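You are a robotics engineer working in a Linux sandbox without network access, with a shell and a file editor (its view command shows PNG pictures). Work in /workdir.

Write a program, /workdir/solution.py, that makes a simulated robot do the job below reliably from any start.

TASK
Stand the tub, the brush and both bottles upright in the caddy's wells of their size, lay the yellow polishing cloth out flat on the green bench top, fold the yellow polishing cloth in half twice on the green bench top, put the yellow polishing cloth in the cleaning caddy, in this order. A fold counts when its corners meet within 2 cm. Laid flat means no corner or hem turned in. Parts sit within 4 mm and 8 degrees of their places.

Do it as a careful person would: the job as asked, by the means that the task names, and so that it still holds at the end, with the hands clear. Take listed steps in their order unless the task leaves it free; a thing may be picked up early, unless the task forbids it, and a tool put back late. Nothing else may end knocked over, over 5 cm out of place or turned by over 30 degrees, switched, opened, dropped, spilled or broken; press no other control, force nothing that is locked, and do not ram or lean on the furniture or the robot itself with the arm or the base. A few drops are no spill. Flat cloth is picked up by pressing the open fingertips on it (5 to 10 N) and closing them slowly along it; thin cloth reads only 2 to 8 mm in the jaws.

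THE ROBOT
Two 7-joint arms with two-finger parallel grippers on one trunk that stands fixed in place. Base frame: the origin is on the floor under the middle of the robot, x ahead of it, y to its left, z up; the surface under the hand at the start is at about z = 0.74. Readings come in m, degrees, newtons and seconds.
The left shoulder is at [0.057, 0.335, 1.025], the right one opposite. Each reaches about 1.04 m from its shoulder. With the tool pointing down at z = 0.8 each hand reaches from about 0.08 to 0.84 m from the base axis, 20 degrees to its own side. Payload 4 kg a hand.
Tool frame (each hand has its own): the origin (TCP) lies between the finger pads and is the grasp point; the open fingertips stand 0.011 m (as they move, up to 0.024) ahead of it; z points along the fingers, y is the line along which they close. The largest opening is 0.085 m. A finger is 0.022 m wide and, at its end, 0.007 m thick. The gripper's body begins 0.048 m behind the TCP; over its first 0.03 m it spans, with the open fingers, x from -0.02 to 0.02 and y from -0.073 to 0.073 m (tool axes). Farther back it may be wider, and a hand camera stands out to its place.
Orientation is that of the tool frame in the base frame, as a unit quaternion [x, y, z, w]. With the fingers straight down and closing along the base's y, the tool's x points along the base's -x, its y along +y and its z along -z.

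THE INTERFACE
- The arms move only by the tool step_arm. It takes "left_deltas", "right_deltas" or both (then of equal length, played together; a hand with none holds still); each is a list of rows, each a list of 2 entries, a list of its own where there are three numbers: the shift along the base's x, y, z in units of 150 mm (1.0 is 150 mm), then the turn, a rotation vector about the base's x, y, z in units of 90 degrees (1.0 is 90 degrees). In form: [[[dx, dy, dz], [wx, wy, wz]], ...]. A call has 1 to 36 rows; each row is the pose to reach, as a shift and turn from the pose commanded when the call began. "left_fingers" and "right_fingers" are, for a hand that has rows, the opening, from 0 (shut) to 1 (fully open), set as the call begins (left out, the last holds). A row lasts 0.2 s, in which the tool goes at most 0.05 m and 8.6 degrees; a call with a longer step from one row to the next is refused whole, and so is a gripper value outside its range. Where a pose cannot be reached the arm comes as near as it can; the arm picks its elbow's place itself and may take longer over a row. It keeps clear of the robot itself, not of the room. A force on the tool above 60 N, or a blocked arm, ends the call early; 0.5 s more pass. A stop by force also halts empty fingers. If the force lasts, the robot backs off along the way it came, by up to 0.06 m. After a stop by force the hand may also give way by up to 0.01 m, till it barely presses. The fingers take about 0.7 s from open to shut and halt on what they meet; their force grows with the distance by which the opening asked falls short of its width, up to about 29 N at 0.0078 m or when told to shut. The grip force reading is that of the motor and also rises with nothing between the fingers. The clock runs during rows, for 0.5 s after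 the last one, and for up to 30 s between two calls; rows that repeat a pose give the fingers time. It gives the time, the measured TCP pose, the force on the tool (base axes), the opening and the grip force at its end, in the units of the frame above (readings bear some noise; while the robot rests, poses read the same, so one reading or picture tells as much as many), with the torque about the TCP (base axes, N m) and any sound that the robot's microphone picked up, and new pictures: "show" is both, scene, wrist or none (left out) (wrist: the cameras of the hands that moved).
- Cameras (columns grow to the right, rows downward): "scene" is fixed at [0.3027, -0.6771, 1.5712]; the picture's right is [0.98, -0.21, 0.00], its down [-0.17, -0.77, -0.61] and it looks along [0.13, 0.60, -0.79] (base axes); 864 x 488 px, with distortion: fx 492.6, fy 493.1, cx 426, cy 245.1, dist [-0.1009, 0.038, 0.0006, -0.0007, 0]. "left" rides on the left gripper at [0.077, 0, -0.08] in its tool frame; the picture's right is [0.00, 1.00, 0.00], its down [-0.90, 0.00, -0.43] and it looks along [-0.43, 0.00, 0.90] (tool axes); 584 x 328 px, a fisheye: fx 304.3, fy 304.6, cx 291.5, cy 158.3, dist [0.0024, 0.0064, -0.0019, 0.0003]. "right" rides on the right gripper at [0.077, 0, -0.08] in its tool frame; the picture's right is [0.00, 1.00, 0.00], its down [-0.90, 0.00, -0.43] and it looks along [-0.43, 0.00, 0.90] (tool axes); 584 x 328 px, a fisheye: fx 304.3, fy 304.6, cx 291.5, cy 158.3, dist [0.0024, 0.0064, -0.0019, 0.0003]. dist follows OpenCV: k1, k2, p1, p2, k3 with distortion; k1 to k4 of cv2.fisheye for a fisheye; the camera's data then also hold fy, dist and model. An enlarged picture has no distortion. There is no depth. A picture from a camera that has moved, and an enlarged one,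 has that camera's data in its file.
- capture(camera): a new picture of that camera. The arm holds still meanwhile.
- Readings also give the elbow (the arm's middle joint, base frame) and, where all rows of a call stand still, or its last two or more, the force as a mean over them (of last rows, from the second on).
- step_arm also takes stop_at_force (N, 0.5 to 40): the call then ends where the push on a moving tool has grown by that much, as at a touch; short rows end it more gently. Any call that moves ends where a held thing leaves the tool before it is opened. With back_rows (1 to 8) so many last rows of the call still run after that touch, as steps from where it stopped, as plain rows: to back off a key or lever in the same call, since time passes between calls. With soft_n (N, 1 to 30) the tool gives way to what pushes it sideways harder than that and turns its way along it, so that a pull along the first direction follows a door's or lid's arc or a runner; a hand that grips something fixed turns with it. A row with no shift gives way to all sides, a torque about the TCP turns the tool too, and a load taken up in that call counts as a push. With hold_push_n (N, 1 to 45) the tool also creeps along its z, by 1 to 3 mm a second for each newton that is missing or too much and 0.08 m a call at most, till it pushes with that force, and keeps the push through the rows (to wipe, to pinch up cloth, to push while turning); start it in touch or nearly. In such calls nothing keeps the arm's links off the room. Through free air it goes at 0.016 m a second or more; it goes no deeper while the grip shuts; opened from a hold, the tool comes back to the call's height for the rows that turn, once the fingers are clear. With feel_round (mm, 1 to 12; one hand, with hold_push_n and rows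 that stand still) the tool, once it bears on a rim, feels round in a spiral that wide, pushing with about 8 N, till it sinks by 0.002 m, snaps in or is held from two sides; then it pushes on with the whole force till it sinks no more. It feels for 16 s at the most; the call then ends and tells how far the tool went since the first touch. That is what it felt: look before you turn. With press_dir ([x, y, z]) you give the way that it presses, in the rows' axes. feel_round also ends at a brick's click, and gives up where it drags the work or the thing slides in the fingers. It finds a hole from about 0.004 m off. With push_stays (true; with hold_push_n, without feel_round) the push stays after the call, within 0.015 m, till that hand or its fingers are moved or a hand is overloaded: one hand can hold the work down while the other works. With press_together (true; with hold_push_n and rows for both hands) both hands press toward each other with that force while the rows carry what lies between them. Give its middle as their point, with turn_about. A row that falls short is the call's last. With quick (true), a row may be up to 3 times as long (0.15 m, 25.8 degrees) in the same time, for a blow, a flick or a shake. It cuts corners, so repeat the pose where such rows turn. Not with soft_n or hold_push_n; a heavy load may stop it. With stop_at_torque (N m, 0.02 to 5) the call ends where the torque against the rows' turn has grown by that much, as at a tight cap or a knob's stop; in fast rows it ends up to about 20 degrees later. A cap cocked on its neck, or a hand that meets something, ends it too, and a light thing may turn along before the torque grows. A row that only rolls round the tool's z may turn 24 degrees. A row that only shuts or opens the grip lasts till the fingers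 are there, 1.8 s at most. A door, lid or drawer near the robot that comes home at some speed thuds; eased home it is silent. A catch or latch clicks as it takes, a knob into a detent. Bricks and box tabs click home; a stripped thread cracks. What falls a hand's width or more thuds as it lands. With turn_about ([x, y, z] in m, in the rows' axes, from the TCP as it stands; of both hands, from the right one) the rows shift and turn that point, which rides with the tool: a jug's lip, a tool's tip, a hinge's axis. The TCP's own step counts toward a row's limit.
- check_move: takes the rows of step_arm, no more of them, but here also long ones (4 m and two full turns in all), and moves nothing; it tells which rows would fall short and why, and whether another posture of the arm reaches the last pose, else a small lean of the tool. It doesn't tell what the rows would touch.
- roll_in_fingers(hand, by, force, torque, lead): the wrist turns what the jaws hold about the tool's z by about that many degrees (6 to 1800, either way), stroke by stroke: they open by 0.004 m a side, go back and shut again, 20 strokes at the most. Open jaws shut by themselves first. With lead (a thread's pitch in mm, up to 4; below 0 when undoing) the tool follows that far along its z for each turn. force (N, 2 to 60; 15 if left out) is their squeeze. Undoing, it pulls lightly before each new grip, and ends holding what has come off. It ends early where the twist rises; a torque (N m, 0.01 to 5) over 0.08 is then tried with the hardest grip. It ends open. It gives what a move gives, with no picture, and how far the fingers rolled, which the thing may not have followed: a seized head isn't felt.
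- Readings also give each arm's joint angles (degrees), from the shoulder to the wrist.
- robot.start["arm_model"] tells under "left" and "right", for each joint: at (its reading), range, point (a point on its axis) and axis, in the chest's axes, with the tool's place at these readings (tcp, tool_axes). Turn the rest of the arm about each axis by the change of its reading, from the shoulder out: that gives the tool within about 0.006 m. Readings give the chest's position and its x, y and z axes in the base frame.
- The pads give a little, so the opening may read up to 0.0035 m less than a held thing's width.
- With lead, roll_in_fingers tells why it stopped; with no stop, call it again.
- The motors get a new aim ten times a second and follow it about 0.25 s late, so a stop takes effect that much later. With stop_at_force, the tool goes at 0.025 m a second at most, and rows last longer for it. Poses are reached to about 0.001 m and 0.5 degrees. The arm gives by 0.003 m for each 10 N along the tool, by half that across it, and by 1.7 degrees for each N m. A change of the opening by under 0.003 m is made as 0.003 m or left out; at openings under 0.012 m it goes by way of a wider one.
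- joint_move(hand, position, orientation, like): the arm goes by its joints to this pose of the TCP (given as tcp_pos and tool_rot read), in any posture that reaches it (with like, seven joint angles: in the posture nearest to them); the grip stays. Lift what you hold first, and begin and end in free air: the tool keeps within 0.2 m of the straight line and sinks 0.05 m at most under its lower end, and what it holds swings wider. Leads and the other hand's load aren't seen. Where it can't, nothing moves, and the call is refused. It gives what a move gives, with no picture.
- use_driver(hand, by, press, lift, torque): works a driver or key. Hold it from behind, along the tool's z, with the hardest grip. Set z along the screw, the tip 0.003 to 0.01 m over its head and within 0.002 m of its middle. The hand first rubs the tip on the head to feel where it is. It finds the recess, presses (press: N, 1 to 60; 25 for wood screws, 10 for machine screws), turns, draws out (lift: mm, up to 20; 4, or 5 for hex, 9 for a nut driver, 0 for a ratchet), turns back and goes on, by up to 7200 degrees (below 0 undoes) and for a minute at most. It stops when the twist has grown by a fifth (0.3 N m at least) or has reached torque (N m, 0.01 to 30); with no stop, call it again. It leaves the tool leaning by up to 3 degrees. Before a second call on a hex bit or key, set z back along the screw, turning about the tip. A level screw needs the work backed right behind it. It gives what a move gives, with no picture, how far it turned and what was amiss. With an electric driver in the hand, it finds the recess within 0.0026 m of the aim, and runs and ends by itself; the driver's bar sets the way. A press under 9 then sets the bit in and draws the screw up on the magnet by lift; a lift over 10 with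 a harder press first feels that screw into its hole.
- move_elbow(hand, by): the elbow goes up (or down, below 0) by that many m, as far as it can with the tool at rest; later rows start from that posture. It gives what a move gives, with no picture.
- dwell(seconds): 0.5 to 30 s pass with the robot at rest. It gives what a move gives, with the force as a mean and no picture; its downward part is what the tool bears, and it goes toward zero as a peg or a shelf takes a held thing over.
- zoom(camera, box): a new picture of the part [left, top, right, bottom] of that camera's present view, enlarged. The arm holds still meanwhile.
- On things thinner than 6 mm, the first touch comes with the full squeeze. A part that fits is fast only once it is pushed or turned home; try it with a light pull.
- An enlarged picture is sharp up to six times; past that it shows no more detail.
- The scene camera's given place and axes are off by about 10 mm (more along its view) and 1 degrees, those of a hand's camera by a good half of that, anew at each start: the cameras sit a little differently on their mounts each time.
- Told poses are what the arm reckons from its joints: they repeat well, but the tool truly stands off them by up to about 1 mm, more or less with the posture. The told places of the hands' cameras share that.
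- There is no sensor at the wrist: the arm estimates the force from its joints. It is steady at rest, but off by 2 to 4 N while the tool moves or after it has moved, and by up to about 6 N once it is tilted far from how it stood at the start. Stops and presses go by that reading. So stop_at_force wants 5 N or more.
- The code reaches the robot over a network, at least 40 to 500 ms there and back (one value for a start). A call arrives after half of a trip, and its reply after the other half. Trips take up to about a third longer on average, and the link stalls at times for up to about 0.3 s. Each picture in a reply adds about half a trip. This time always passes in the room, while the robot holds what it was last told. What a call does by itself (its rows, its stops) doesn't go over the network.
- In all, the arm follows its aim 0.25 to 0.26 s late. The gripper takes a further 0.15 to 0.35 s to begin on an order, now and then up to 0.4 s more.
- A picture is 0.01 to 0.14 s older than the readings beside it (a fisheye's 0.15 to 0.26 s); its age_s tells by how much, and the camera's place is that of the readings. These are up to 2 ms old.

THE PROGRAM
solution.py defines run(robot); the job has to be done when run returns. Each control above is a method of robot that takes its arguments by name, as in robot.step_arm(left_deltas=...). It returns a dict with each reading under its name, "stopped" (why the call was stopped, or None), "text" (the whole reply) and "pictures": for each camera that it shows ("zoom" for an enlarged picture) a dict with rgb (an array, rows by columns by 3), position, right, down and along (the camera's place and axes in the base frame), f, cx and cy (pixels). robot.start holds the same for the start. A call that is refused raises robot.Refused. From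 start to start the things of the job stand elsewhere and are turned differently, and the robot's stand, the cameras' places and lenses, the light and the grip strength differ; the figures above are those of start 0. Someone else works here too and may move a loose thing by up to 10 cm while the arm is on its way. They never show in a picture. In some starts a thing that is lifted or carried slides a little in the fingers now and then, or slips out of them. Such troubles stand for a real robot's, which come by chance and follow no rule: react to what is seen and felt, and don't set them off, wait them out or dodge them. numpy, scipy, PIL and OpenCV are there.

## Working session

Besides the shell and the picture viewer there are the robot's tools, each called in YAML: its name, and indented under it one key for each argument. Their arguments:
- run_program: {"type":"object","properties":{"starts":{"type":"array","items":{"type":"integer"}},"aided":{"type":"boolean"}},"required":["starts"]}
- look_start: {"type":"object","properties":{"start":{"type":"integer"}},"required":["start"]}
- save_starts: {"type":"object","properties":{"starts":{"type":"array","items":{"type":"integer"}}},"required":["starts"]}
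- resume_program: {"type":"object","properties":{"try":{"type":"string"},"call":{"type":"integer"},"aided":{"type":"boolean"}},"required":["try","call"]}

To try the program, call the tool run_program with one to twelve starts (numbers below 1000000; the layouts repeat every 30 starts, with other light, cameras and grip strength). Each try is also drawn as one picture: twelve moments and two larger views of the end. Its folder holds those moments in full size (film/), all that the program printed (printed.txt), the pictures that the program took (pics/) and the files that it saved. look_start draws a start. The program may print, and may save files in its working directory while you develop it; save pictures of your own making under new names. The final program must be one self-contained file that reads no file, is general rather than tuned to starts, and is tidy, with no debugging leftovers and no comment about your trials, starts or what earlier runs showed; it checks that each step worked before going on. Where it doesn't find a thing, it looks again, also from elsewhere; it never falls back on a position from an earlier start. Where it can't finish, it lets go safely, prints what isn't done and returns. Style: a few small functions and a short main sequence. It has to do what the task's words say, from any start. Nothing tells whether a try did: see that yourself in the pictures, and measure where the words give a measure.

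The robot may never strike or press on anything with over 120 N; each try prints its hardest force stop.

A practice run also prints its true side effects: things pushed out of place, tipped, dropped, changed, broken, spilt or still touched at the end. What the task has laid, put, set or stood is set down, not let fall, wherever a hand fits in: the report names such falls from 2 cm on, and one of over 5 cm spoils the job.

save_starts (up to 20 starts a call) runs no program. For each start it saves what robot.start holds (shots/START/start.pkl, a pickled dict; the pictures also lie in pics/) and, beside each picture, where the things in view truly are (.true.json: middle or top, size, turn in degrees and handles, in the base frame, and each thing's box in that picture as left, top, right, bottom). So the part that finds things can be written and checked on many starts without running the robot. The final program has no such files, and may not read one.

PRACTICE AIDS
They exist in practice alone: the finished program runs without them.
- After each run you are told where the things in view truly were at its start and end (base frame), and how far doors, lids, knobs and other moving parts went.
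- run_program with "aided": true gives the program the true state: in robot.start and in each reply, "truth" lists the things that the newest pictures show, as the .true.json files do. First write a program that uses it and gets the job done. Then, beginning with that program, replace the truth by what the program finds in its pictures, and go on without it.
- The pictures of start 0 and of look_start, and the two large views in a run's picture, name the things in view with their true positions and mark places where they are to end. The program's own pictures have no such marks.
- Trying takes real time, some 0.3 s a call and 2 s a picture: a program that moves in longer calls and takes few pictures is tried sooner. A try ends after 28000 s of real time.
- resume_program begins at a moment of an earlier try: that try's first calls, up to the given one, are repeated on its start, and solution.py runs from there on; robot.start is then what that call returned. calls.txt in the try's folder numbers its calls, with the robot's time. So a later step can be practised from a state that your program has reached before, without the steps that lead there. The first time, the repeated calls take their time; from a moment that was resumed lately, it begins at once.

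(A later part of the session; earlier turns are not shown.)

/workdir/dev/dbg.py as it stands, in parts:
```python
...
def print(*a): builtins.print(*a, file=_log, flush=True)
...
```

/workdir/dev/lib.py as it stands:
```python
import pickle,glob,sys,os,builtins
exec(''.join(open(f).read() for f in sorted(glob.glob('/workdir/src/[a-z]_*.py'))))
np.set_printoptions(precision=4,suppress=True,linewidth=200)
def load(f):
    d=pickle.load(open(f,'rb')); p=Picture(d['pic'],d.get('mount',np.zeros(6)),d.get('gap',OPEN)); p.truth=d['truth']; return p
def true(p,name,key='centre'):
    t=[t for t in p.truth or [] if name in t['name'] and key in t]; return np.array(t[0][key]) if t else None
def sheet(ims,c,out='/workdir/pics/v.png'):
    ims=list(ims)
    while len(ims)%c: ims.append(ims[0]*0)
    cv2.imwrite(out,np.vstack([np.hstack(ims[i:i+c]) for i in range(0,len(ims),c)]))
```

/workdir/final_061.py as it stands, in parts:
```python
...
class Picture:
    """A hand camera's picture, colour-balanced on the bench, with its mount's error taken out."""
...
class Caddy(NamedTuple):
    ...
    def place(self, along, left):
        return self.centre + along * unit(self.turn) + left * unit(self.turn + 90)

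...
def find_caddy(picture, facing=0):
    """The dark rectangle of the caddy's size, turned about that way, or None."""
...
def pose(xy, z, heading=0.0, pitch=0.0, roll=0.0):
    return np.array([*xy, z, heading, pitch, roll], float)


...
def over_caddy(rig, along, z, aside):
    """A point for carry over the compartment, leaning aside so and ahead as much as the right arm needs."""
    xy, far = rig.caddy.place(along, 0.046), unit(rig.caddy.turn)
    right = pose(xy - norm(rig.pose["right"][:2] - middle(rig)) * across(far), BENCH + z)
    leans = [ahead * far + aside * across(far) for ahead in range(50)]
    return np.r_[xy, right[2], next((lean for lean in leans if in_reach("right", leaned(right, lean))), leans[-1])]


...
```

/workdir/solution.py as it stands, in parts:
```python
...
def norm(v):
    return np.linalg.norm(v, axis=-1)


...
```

View /workdir/pics/v.png

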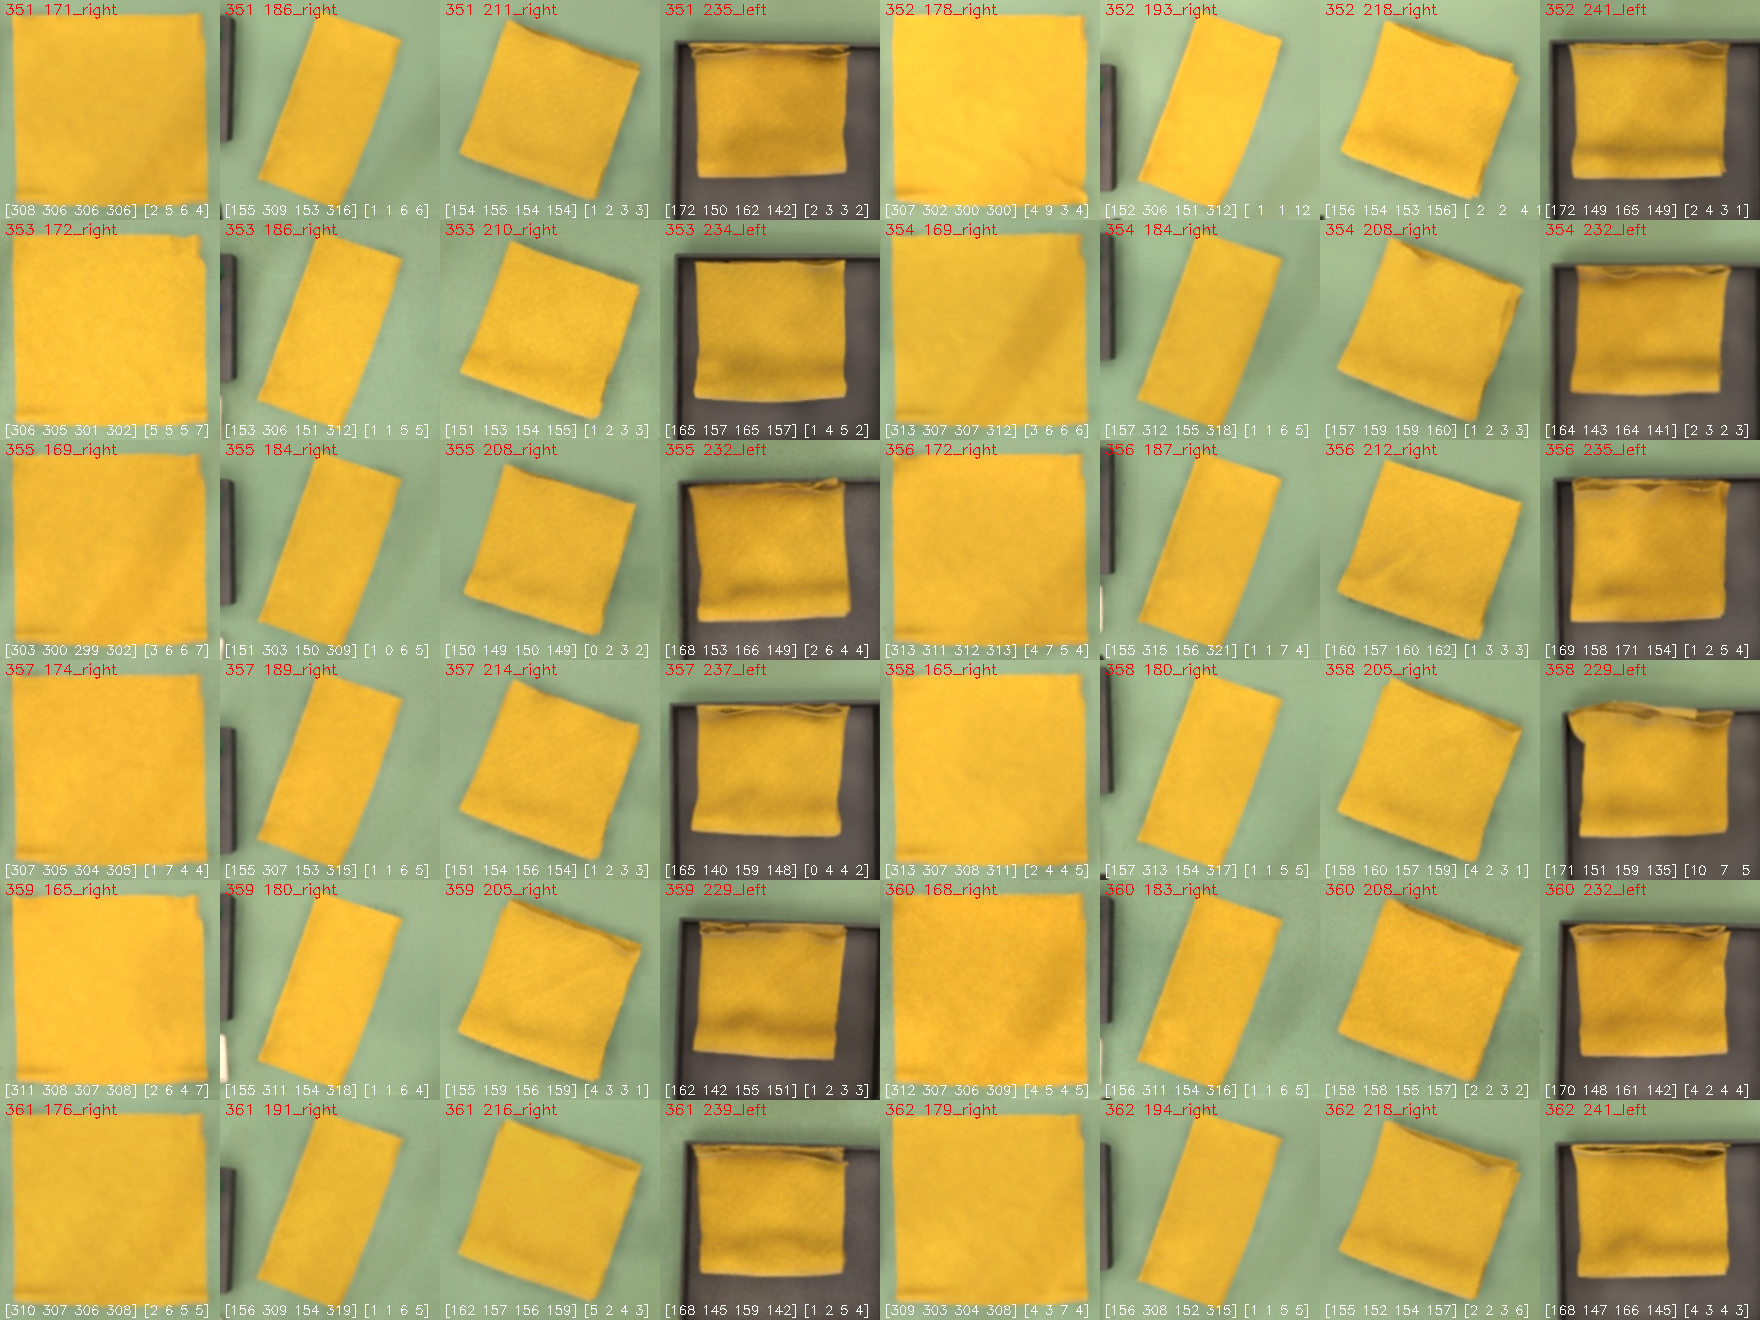

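```bash
cd /workdir && cat > dev/t_lean.py <<'E'
import sys; sys.argv=['x']; __name__='m'
exec(open('/workdir/dev/lib.py').read()); import json,re,types
res={}
for r in ('059','060','061'):
    for l in open(f'/workdir/runs/{r}_ends.txt'):
        s,c=l.split(':'); c=np.array(eval(c)); res.setdefault(int(s)%30,[]).append((int(s),np.int32(np.round(1000*(c[3]-c[0]))).tolist()))
rows=[]
for k in sorted(res):
    F=sorted(glob.glob(f'/workdir/runs/0[56]*_start{res[k][0][0]}/pics/*.png'))
    j=json.load(open(F[-1][:-4]+'.json')); raw={a:(np.array(v) if isinstance(v,list) else v) for a,v in j.items()}; raw['rgb']=cv2.imread(F[-1])[:,:,::-1].copy()
    try: cad=find_caddy(Picture(raw))
    except Exception as e: cad=None
    if cad is None: print(k,'none',res[k]); continue
    rig=types.SimpleNamespace(caddy=cad,pose={'left':pose([.5,.057],.8),'right':pose([.5,-.057],.8)})
    way=[over_caddy(rig,*p) for p in ((0.125,0.23,8),(0.15,0.18,8),(0.15,0.126,8),(0.09,0.11,8),(0.044,0.06,0),(0.02,0.026,-8),(0.012,0.014,-8))]
    rows.append((way[2][3],k,np.round(cad.place(0,0),3),[int(w[3]) for w in way],res[k]))
for r in sorted(rows,key=lambda r:r[0]): print(*r[1:])
E
timeout 200 python3 dev/t_lean.py; grep -n "def in_reach" -A14 src/*.py; grep -n "def reachable" -A14 src/*.py; for d in 058_start4 058_start12 056_start178 056_start179; do echo $d; grep "'stow'\]" runs/$d/log.txt | cut -c1-260; done
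```

```text
1 [0.44 0.1 ] [0, 0, 0, 0, 0, 0, 0] [(331, [0, 1, -5]), (361, [2, 1, -3])]
4 [0.448 0.068] [0, 0, 0, 0, 0, 0, 0] [(334, [-2, 5, -5])]
7 [0.44  0.152] [3, 3, 0, 0, 0, 0, 0] [(307, [4, 2, -3])]
14 [0.452 0.068] [0, 0, 0, 0, 0, 0, 0] [(344, [284, 47, -5])]
25 [0.488 0.08 ] [2, 3, 0, 0, 0, 0, 0] [(355, [2, 6, -2])]
27 [0.448 0.1  ] [0, 0, 0, 0, 0, 0, 0] [(327, [-1, -8, -2]), (357, [-1, 5, -3])]
22 [0.452 0.152] [5, 5, 2, 0, 0, 0, 0] [(322, [1, 6, 0]), (352, [0, 2, -4])]
2 [0.496 0.104] [6, 7, 4, 0, 0, 0, 0] [(302, [-7, 3, -4]), (362, [2, 7, -3])]
15 [0.492 0.116] [7, 7, 4, 0, 0, 0, 0] [(345, [2, 0, -3])]
24 [0.536 0.06 ] [8, 9, 6, 0, 0, 0, 0] [(324, [2, 3, -2]), (354, [1, 8, 5])]
12 [0.44  0.204] [12, 11, 8, 0, 0, 0, 0] [(312, [0, 4, -2])]
16 [0.452 0.192] [12, 11, 8, 0, 0, 0, 0] [(346, [1, 5, -4])]
0 [0.536 0.1  ] [12, 13, 10, 0, 0, 0, 0] [(300, [-2, 5, -3]), (360, [0, 7, 1])]
9 [0.5  0.16] [14, 15, 11, 0, 0, 0, 0] [(339, [2, 8, 0])]
13 [0.5   0.164] [15, 15, 12, 1, 0, 1, 0] [(343, [1, 4, -5])]
21 [0.544 0.124] [17, 17, 14, 3, 0, 1, 0] [(351, [2, 4, -2])]
18 [0.496 0.188] [18, 18, 15, 4, 2, 6, 4] [(318, [-4, 25, 14])]
26 [0.548 0.132] [18, 19, 16, 5, 1, 3, 2] [(356, [1, 10, 4])]
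10 [0.436 0.256] [21, 21, 17, 6, 6, 13, 12] [(340, [1, 8, -1])]
19 [0.548 0.14 ] [19, 20, 17, 6, 2, 5, 3] [(349, [2, 6, -2])]
20 [0.496 0.208] [21, 21, 18, 7, 5, 10, 8] [(350, [1, 4, 1])]
3 [0.552 0.164] [23, 24, 21, 10, 7, 10, 8] [(303, [2, 6, -3])]
28 [0.552 0.168] [24, 24, 21, 10, 8, 11, 9] [(358, [-12, 46, 31])]
6 [0.544 0.184] [25, 25, 22, 11, 9, 13, 11] [(336, [2, 6, -2])]
5 [0.56 0.18] [27, 28, 24, 13, 11, 14, 13] [(305, [1, 4, 0])]
11 [0.548 0.212] [30, 31, 28, 16, 15, 19, 18] [(311, [-1, 8, -2])]
17 [0.54 0.22] [31, 31, 28, 16, 15, 20, 19] [(347, [-8, 31, 15])]
8 [0.604 0.156] [31, 32, 29, 17, 14, 17, 15] [(308, [1, 10, 0])]
23 [0.504 0.268] [35, 35, 31, 20, 20, 28, 26] [(353, [0, 1, -3])]
29 [0.548 0.232] [34, 35, 32, 20, 19, 24, 23] [(359, [0, 3, -5])]
src/c_rig.py:28:def in_reach(hand, q):
src/c_rig.py-29-    wrist = q[:3] - rotation(q).apply([0, 0, 0.3335])
src/c_rig.py-30-    return 0.27 <= norm(wrist - SHOULDER[hand]) <= 0.708
src/c_rig.py-31-
src/c_rig.py-32-
src/c_rig.py-33-def easy_heading(hand, xy):
src/c_rig.py-34-    """The heading at which the wrist's last joint is in the middle of its range."""
src/c_rig.py-35-    return azimuth(xy - SHOULDER[hand][:2]) - 25 * SIDES[hand]
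src/c_rig.py-36-
src/c_rig.py-37-
src/c_rig.py-38-LEANS = sorted(np.arange(-45, 45.1, 0.5), key=abs)
src/c_rig.py-39-
src/c_rig.py-40-
src/c_rig.py-41-def reachable(hand, q, level=False):
src/c_rig.py-42-    """The pose, leaned as little as the arm needs; with level, both fingertips stay equally high."""
src/c_rig.py:41:def reachable(hand, q, level=False):
src/c_rig.py-42-    """The pose, leaned as little as the arm needs; with level, both fingertips stay equally high."""
src/c_rig.py-43-    along = unit(q[3]) if level else direction(q[:2] - SHOULDER[hand][:2])
src/c_rig.py-44-    return next((t for t in (leaned(q, a * along) for a in LEANS) if in_reach(hand, t)), q)
src/c_rig.py-45-
src/c_rig.py-46-
src/c_rig.py-47-def viewpoint(hand, xy, distance, heading=0.0, pitch=17.5):
src/c_rig.py-48-    """A pose from which the hand's camera sees a place on the bench, clear of the fingers."""
src/c_rig.py-49-    for lean in LEANS:
src/c_rig.py-50-        q = leaned(pose((0, 0), 0, heading, pitch), lean * direction(xy - SHOULDER[hand][:2]))
src/c_rig.py-51-        q[:3] = np.r_[xy, BENCH] - rotation(q).apply(distance * np.array([-0.3, 0, 0.954]) + [0.077, 0, -0.08 - TIP])
src/c_rig.py-52-        if in_reach(hand, q):
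src/c_rig.py-53-            break
src/c_rig.py-54-    return q
src/c_rig.py-55-
058_start4
#87 620s t=225.3 ['pinch', 'stow'] s | l [ 0.5192 -0.2084  0.7658] F[1.7,0.3,0.9] g70.7/0 q[42,73,-28,35,26,74,-126] | r [ 0.4764 -0.3211  0.7649] F[-0.7,0.6,1.0] g70.0/0 q[2,39,1,112,-1,28,-111]
#88 626s t=226.7 ['pinch', 'stow'] s | l [ 0.5219 -0.209   0.7573] F[2.4,-0.8,8.4] g72.1/3 q[42,74,-28,36,26,72,-126] | r [ 0.4787 -0.322   0.7585] F[0.2,-0.4,9.4] g71.7/3 q[2,40,1,113,-1,26,-111]
#89 649s t=230.2 ['pinch', 'stow'] s | l [ 0.5242 -0.21    0.7673] F[4.4,-1.2,14.0] g11.5/22 q[41,72,-28,37,26,71,-127] | r [ 0.4764 -0.3201  0.7685] F[-3.0,1.4,13.1] g11.9/25 q[3,39,2,113,-1,28,-111]
#90 664s t=231.7 ['pinch', 'stow'] s | l [ 0.5209 -0.2089  0.7721] F[1.6,1.2,8.2] g8.8/21 q[42,73,-28,35,25,74,-126] | r [ 0.4762 -0.3212  0.7743] F[0.0,0.7,0.3] g11.2/21 q[2,38,2,112,-1,30,-111]
#91 706s t=237.6 ['carry', 'stow'] s | l [0.5887 0.1678 0.9382] F[2.0,-1.5,1.3] g7.3/13 q[9,42,-24,68,23,77,-125] | r [0.5901 0.0477 0.9432] F[-0.5,2.4,0.0] g11.2/21 q[30,49,-6,51,-2,76,-122]
#92 735s t=241.8 ['carry', 'stow'] s | l [0.4514 0.1734 0.7799] F[2.5,0.0,4.7] g7.7/14 q[-3,41,-28,113,23,28,-129] | r [0.4518 0.052  0.7787] F[-0.1,0.7,1.4] g11.2/21 q[47,52,-1,77,7,57,-140]
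058_start12
#81 620s t=223.2 ['pinch', 'stow'] s | l [ 0.5249 -0.0595  0.7651] F[-1.1,-0.1,0.1] g70.0/0 q[27,60,-28,68,28,58,-124] | r [ 0.4766 -0.1706  0.7645] F[0.4,-1.4,-1.6] g70.5/0 q[20,42,-2,106,2,32,-136]
#82 625s t=224.9 ['pinch', 'stow'] s | l [ 0.5289 -0.0614  0.7569] F[2.5,0.9,11.1] g72.0/4 q[27,60,-27,69,28,56,-124] | r [ 0.4808 -0.1708  0.7566] F[2.5,-3.5,10.7] g72.7/5 q[20,42,-1,107,2,30,-136]
#83 654s t=228.9 ['pinch', 'stow'] s | l [ 0.5251 -0.0623  0.7671] F[-4.6,0.9,12.9] g7.5/18 q[28,60,-27,68,28,58,-124] | r [ 0.4768 -0.1675  0.7682] F[-2.3,0.8,13.5] g10.7/29 q[20,41,-1,107,2,32,-136]
#84 664s t=230.5 ['pinch', 'stow'] s | l [ 0.5237 -0.061   0.77  ] F[-0.7,-2.4,0.4] g7.3/16 q[28,59,-27,68,27,58,-124] | r [ 0.477  -0.1687  0.7728] F[1.3,0.9,-1.8] g7.5/13 q[20,40,-1,106,1,33,-136]
#85 709s t=236.5 ['carry', 'stow'] s | l [0.5904 0.306  0.9423] F[-0.3,-1.7,1.6] g6.7/16 q[-6,30,-21,90,25,54,-116] | r [0.5877 0.1876 0.9439] F[-0.2,0.9,-1.5] g7.5/12 q[44,57,-6,36,9,74,-137]
#86 738s t=240.8 ['carry', 'stow'] s | l [0.4564 0.3128 0.7783] F[1.3,-1.4,1.5] g6.7/15 q[-22,40,-27,115,19,30,-106] | r [0.4549 0.1943 0.7786] F[-0.2,2.2,-0.2] g7.3/11 q[54,68,-3,40,7,78,-147]
056_start178
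#173 803s t=395.6 ['pinch', 'stow'] s | l [ 0.5296 -0.0807  0.7649] F[-3.0,-1.0,0.2] g70.7/0 q[34,60,-16,63,16,59,-117] | r [ 0.4818 -0.1926  0.765 ] F[-0.1,0.3,0.1] g70.1/0 q[17,41,-1,107,2,32,-133]
#174 808s t=397.0 ['pinch', 'stow'] s | l [ 0.5332 -0.0832  0.7569] F[0.3,-0.7,9.6] g72.3/5 q[34,60,-15,64,16,56,-118] | r [ 0.4852 -0.1927  0.7576] F[2.2,-1.7,10.4] g71.5/4 q[18,42,0,107,2,30,-133]
#175 838s t=402.6 ['pinch', 'stow'] s | l [ 0.5316 -0.0844  0.767 ] F[-4.2,0.1,13.7] g11.5/10 q[34,60,-15,63,16,58,-117] | r [ 0.4816 -0.1907  0.768 ] F[-2.2,1.6,12.5] g10.9/24 q[18,41,0,107,1,32,-133]
#176 846s t=404.0 ['pinch', 'stow'] s | l [ 0.5297 -0.081   0.7703] F[-2.4,-1.0,2.1] g7.7/16 q[34,59,-15,64,15,58,-117] | r [ 0.4818 -0.1919  0.7734] F[0.7,0.0,-0.2] g10.4/23 q[18,40,0,107,1,33,-132]
#177 885s t=409.8 ['carry', 'stow'] s | l [0.6842 0.2826 0.9406] F[-0.8,-3.0,0.1] g6.7/12 q[8,34,-3,85,22,41,-116] | r [0.6842 0.162  0.9418] F[-0.3,2.0,1.0] g10.4/23 q[41,59,-2,35,12,63,-134]
#178 914s t=414.0 ['carry', 'stow'] s | l [0.5519 0.2904 0.7805] F[-0.2,-2.3,0.3] g6.7/12 q[-13,42,-18,107,10,22,-98] | r [0.5509 0.1692 0.7818] F[0.3,0.9,0.6] g10.4/22 q[52,70,2,36,12,74,-145]
056_start179
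#173 774s t=392.0 ['pinch', 'stow'] s | l [ 0.5252 -0.0402  0.7647] F[2.0,2.2,-1.8] g70.4/0 q[31,56,-15,72,16,54,-120] | r [ 0.485  -0.1562  0.7651] F[2.0,1.1,-1.4] g70.4/0 q[21,42,-2,104,2,34,-134]
#174 783s t=394.0 ['pinch', 'stow'] s | l [ 0.5291 -0.0416  0.7558] F[1.5,1.9,12.5] g72.5/5 q[31,57,-15,72,16,52,-120] | r [ 0.4883 -0.1553  0.7571] F[2.3,0.6,9.5] g71.3/5 q[22,43,-1,104,2,32,-134]
#175 806s t=397.4 ['pinch', 'stow'] s | l [ 0.5271 -0.0444  0.7666] F[0.6,0.9,15.2] g8.0/19 q[31,56,-15,72,16,53,-119] | r [ 0.4857 -0.1527  0.767 ] F[-4.6,1.5,15.0] g14.0/25 q[21,42,-2,104,2,34,-133]
#176 815s t=398.9 ['pinch', 'stow'] s | l [ 0.5253 -0.0414  0.7683] F[2.3,0.5,2.1] g6.4/12 q[31,56,-15,71,15,54,-119] | r [ 0.485  -0.1559  0.7715] F[0.4,-0.2,0.5] g9.7/18 q[21,42,-2,104,2,35,-133]
#177 856s t=404.8 ['carry', 'stow'] s | l [0.6812 0.3321 0.939 ] F[1.8,0.8,0.4] g6.0/10 q[6,30,2,98,27,22,-119] | r [0.681  0.2101 0.9398] F[-0.9,1.4,-0.9] g9.7/18 q[48,59,3,39,19,54,-142]
#178 884s t=409.1 ['carry', 'stow'] s | l [0.5484 0.3382 0.7835] F[0.7,1.0,-0.6] g6.0/10 q[-22,40,-20,118,19,6,-99] | r [0.547  0.2168 0.7834] F[-0.3,-0.2,-1.0] g9.7/18 q[58,71,4,35,19,70,-154]
```

```bash
cd /workdir && cmp solution.py final_061.py && echo "solution = tested build"; grep -nE "DEV|RESULT|open\(|truth|pickle|imwrite|np\.(load|save)" solution.py; grep -n "^import\|^from" solution.py; grep -n "WELL\|^ITEMS\|Item(" solution.py | head; grep -n "print(" solution.py | cut -c1-140; python3 - <<'E'
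import numpy as np
D={351:([.541,.121],-92,[[.615,.01],[.55,.012],[.497,.012],[.45,.014]]),352:([.454,.162],-90,[[.53,.052],[.466,.052],[.411,.052],[.366,.051]]),353:([.505,.27],-90,[[.582,.161],[.517,.16],[.464,.16],[.417,.16]]),354:([.54,.059],-89,[[.618,-.052],[.554,-.052],[.499,-.052],[.453,-.053]]),355:([.496,.08],-89,[[.574,-.03],[.511,-.03],[.457,-.032],[.41,-.033]]),356:([.549,.141],-89,[[.627,.032],[.563,.032],[.509,.03],[.463,.03]]),357:([.45,.105],-90,[[.527,-.006],[.463,-.006],[.409,-.006],[.362,-.007]]),358:([.546,.179],-88,[[.625,.072],[.562,.069],[.507,.068],[.461,.066]]),359:([.545,.229],-92,[[.618,.117],[.554,.119],[.5,.121],[.454,.122]]),360:([.538,.09],-91,[[.613,-.022],[.548,-.02],[.494,-.019],[.448,-.019]]),361:([.447,.107],-92,[[.52,-.005],[.455,-.004],[.402,-.003],[.356,-.001]]),362:([.489,.108],-89,[[.566,0],[.502,-.001],[.448,-.002],[.401,-.002]])}
L=[]
for s,(c,t,P) in D.items():
    a=np.radians(t+90); R=np.array([[np.cos(a),np.sin(a)],[-np.sin(a),np.cos(a)]]); L.append((np.array(P)-c)@R.T*1000)
L=np.array(L); print(L.mean(0).round(1)); print('max scatter mm',np.linalg.norm(L-L.mean(0),axis=2).max(0).round(1))
E
cat runs/061_start3*/printed.txt | sort | uniq -c
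```

```text
solution = tested build
2:from contextlib import suppress
3:from functools import cached_property
4:from itertools import combinations, permutations, product
5:from typing import NamedTuple
7:import cv2
8:import numpy as np
9:from scipy.ndimage import distance_transform_edt, gaussian_filter, gaussian_filter1d, minimum_filter1d
10:from scipy.optimize import least_squares
11:from scipy.spatial.transform import Rotation
14:class Item(NamedTuple):
22:TUB = Item("tub", 0.0216, 0.072, 0.072, 0.0755)
23:SPRAY = Item("spray bottle", 0.0162, 0.096, 0.072, 0.0115)
24:BRUSH = Item("brush", 0.0121, 0.073, 0.042, -0.0425)
25:DROPPER = Item("dropper bottle", 0.0097, 0.070, 0.046, -0.0885)
26:ITEMS = (TUB, DROPPER, BRUSH, SPRAY)  # the tallest goes last, so that it is in no one's way
561:                print("Trying again:", trouble)
766:        print("The cloth slipped from one hand; the other lays it down.")
1032:            print("Trying again:", trouble)
1050:        print("The items stand in their wells and the folded cloth lies in the caddy.")
1052:        print(f"Not done: {'; '.join(to_do)} ({trouble}).")
[[  76.4 -110.1]
 [  12.2 -110. ]
 [ -41.8 -110.2]
 [ -88.1 -110.4]]
max scatter mm [2.3 1.5 1.6 2.6]
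     12 The items stand in their wells and the folded cloth lies in the caddy.
```

View /workdir/runs/061_start362/film.png

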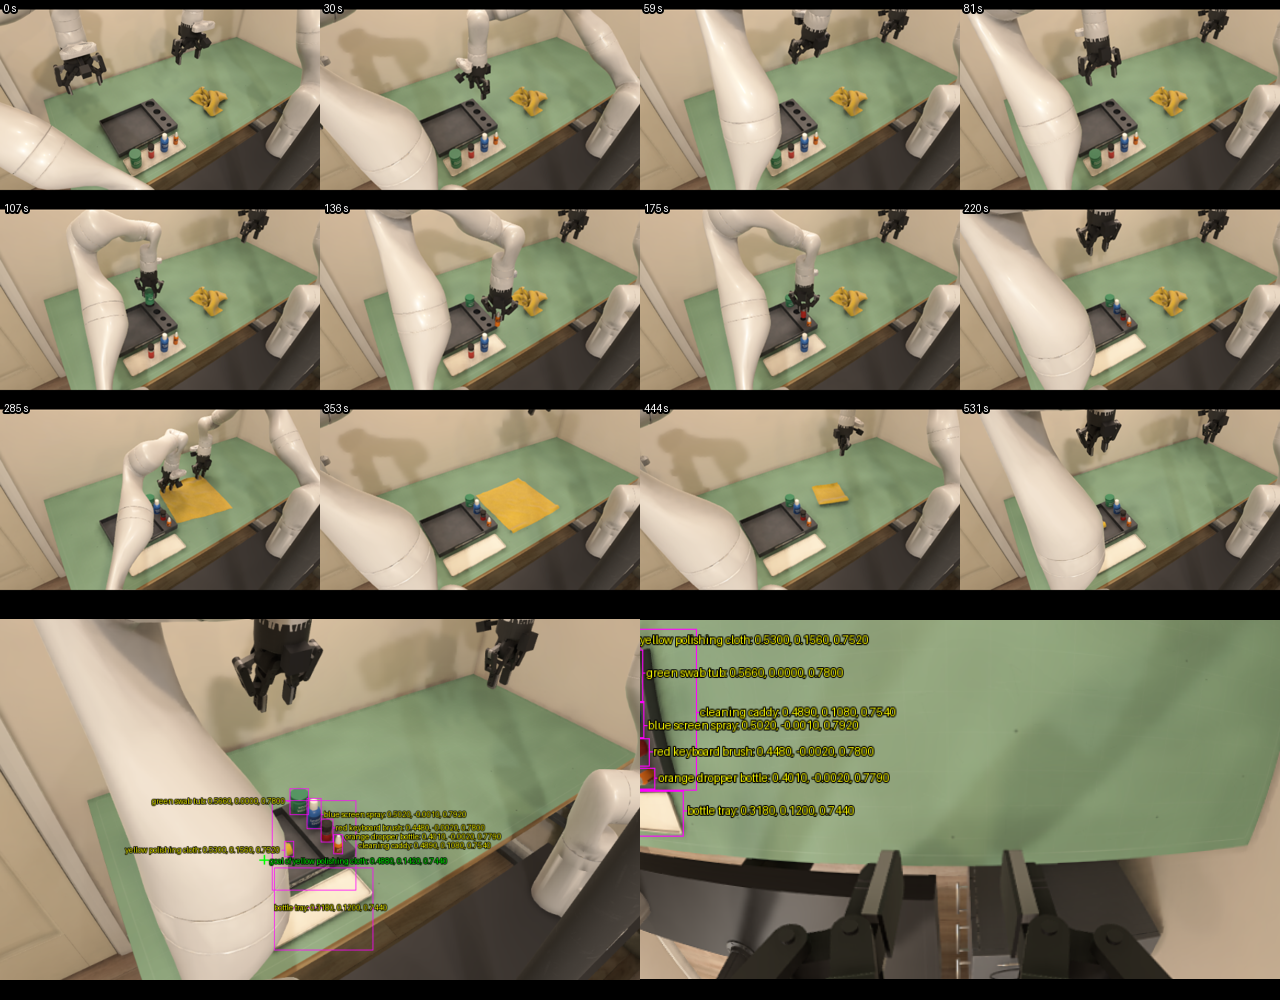

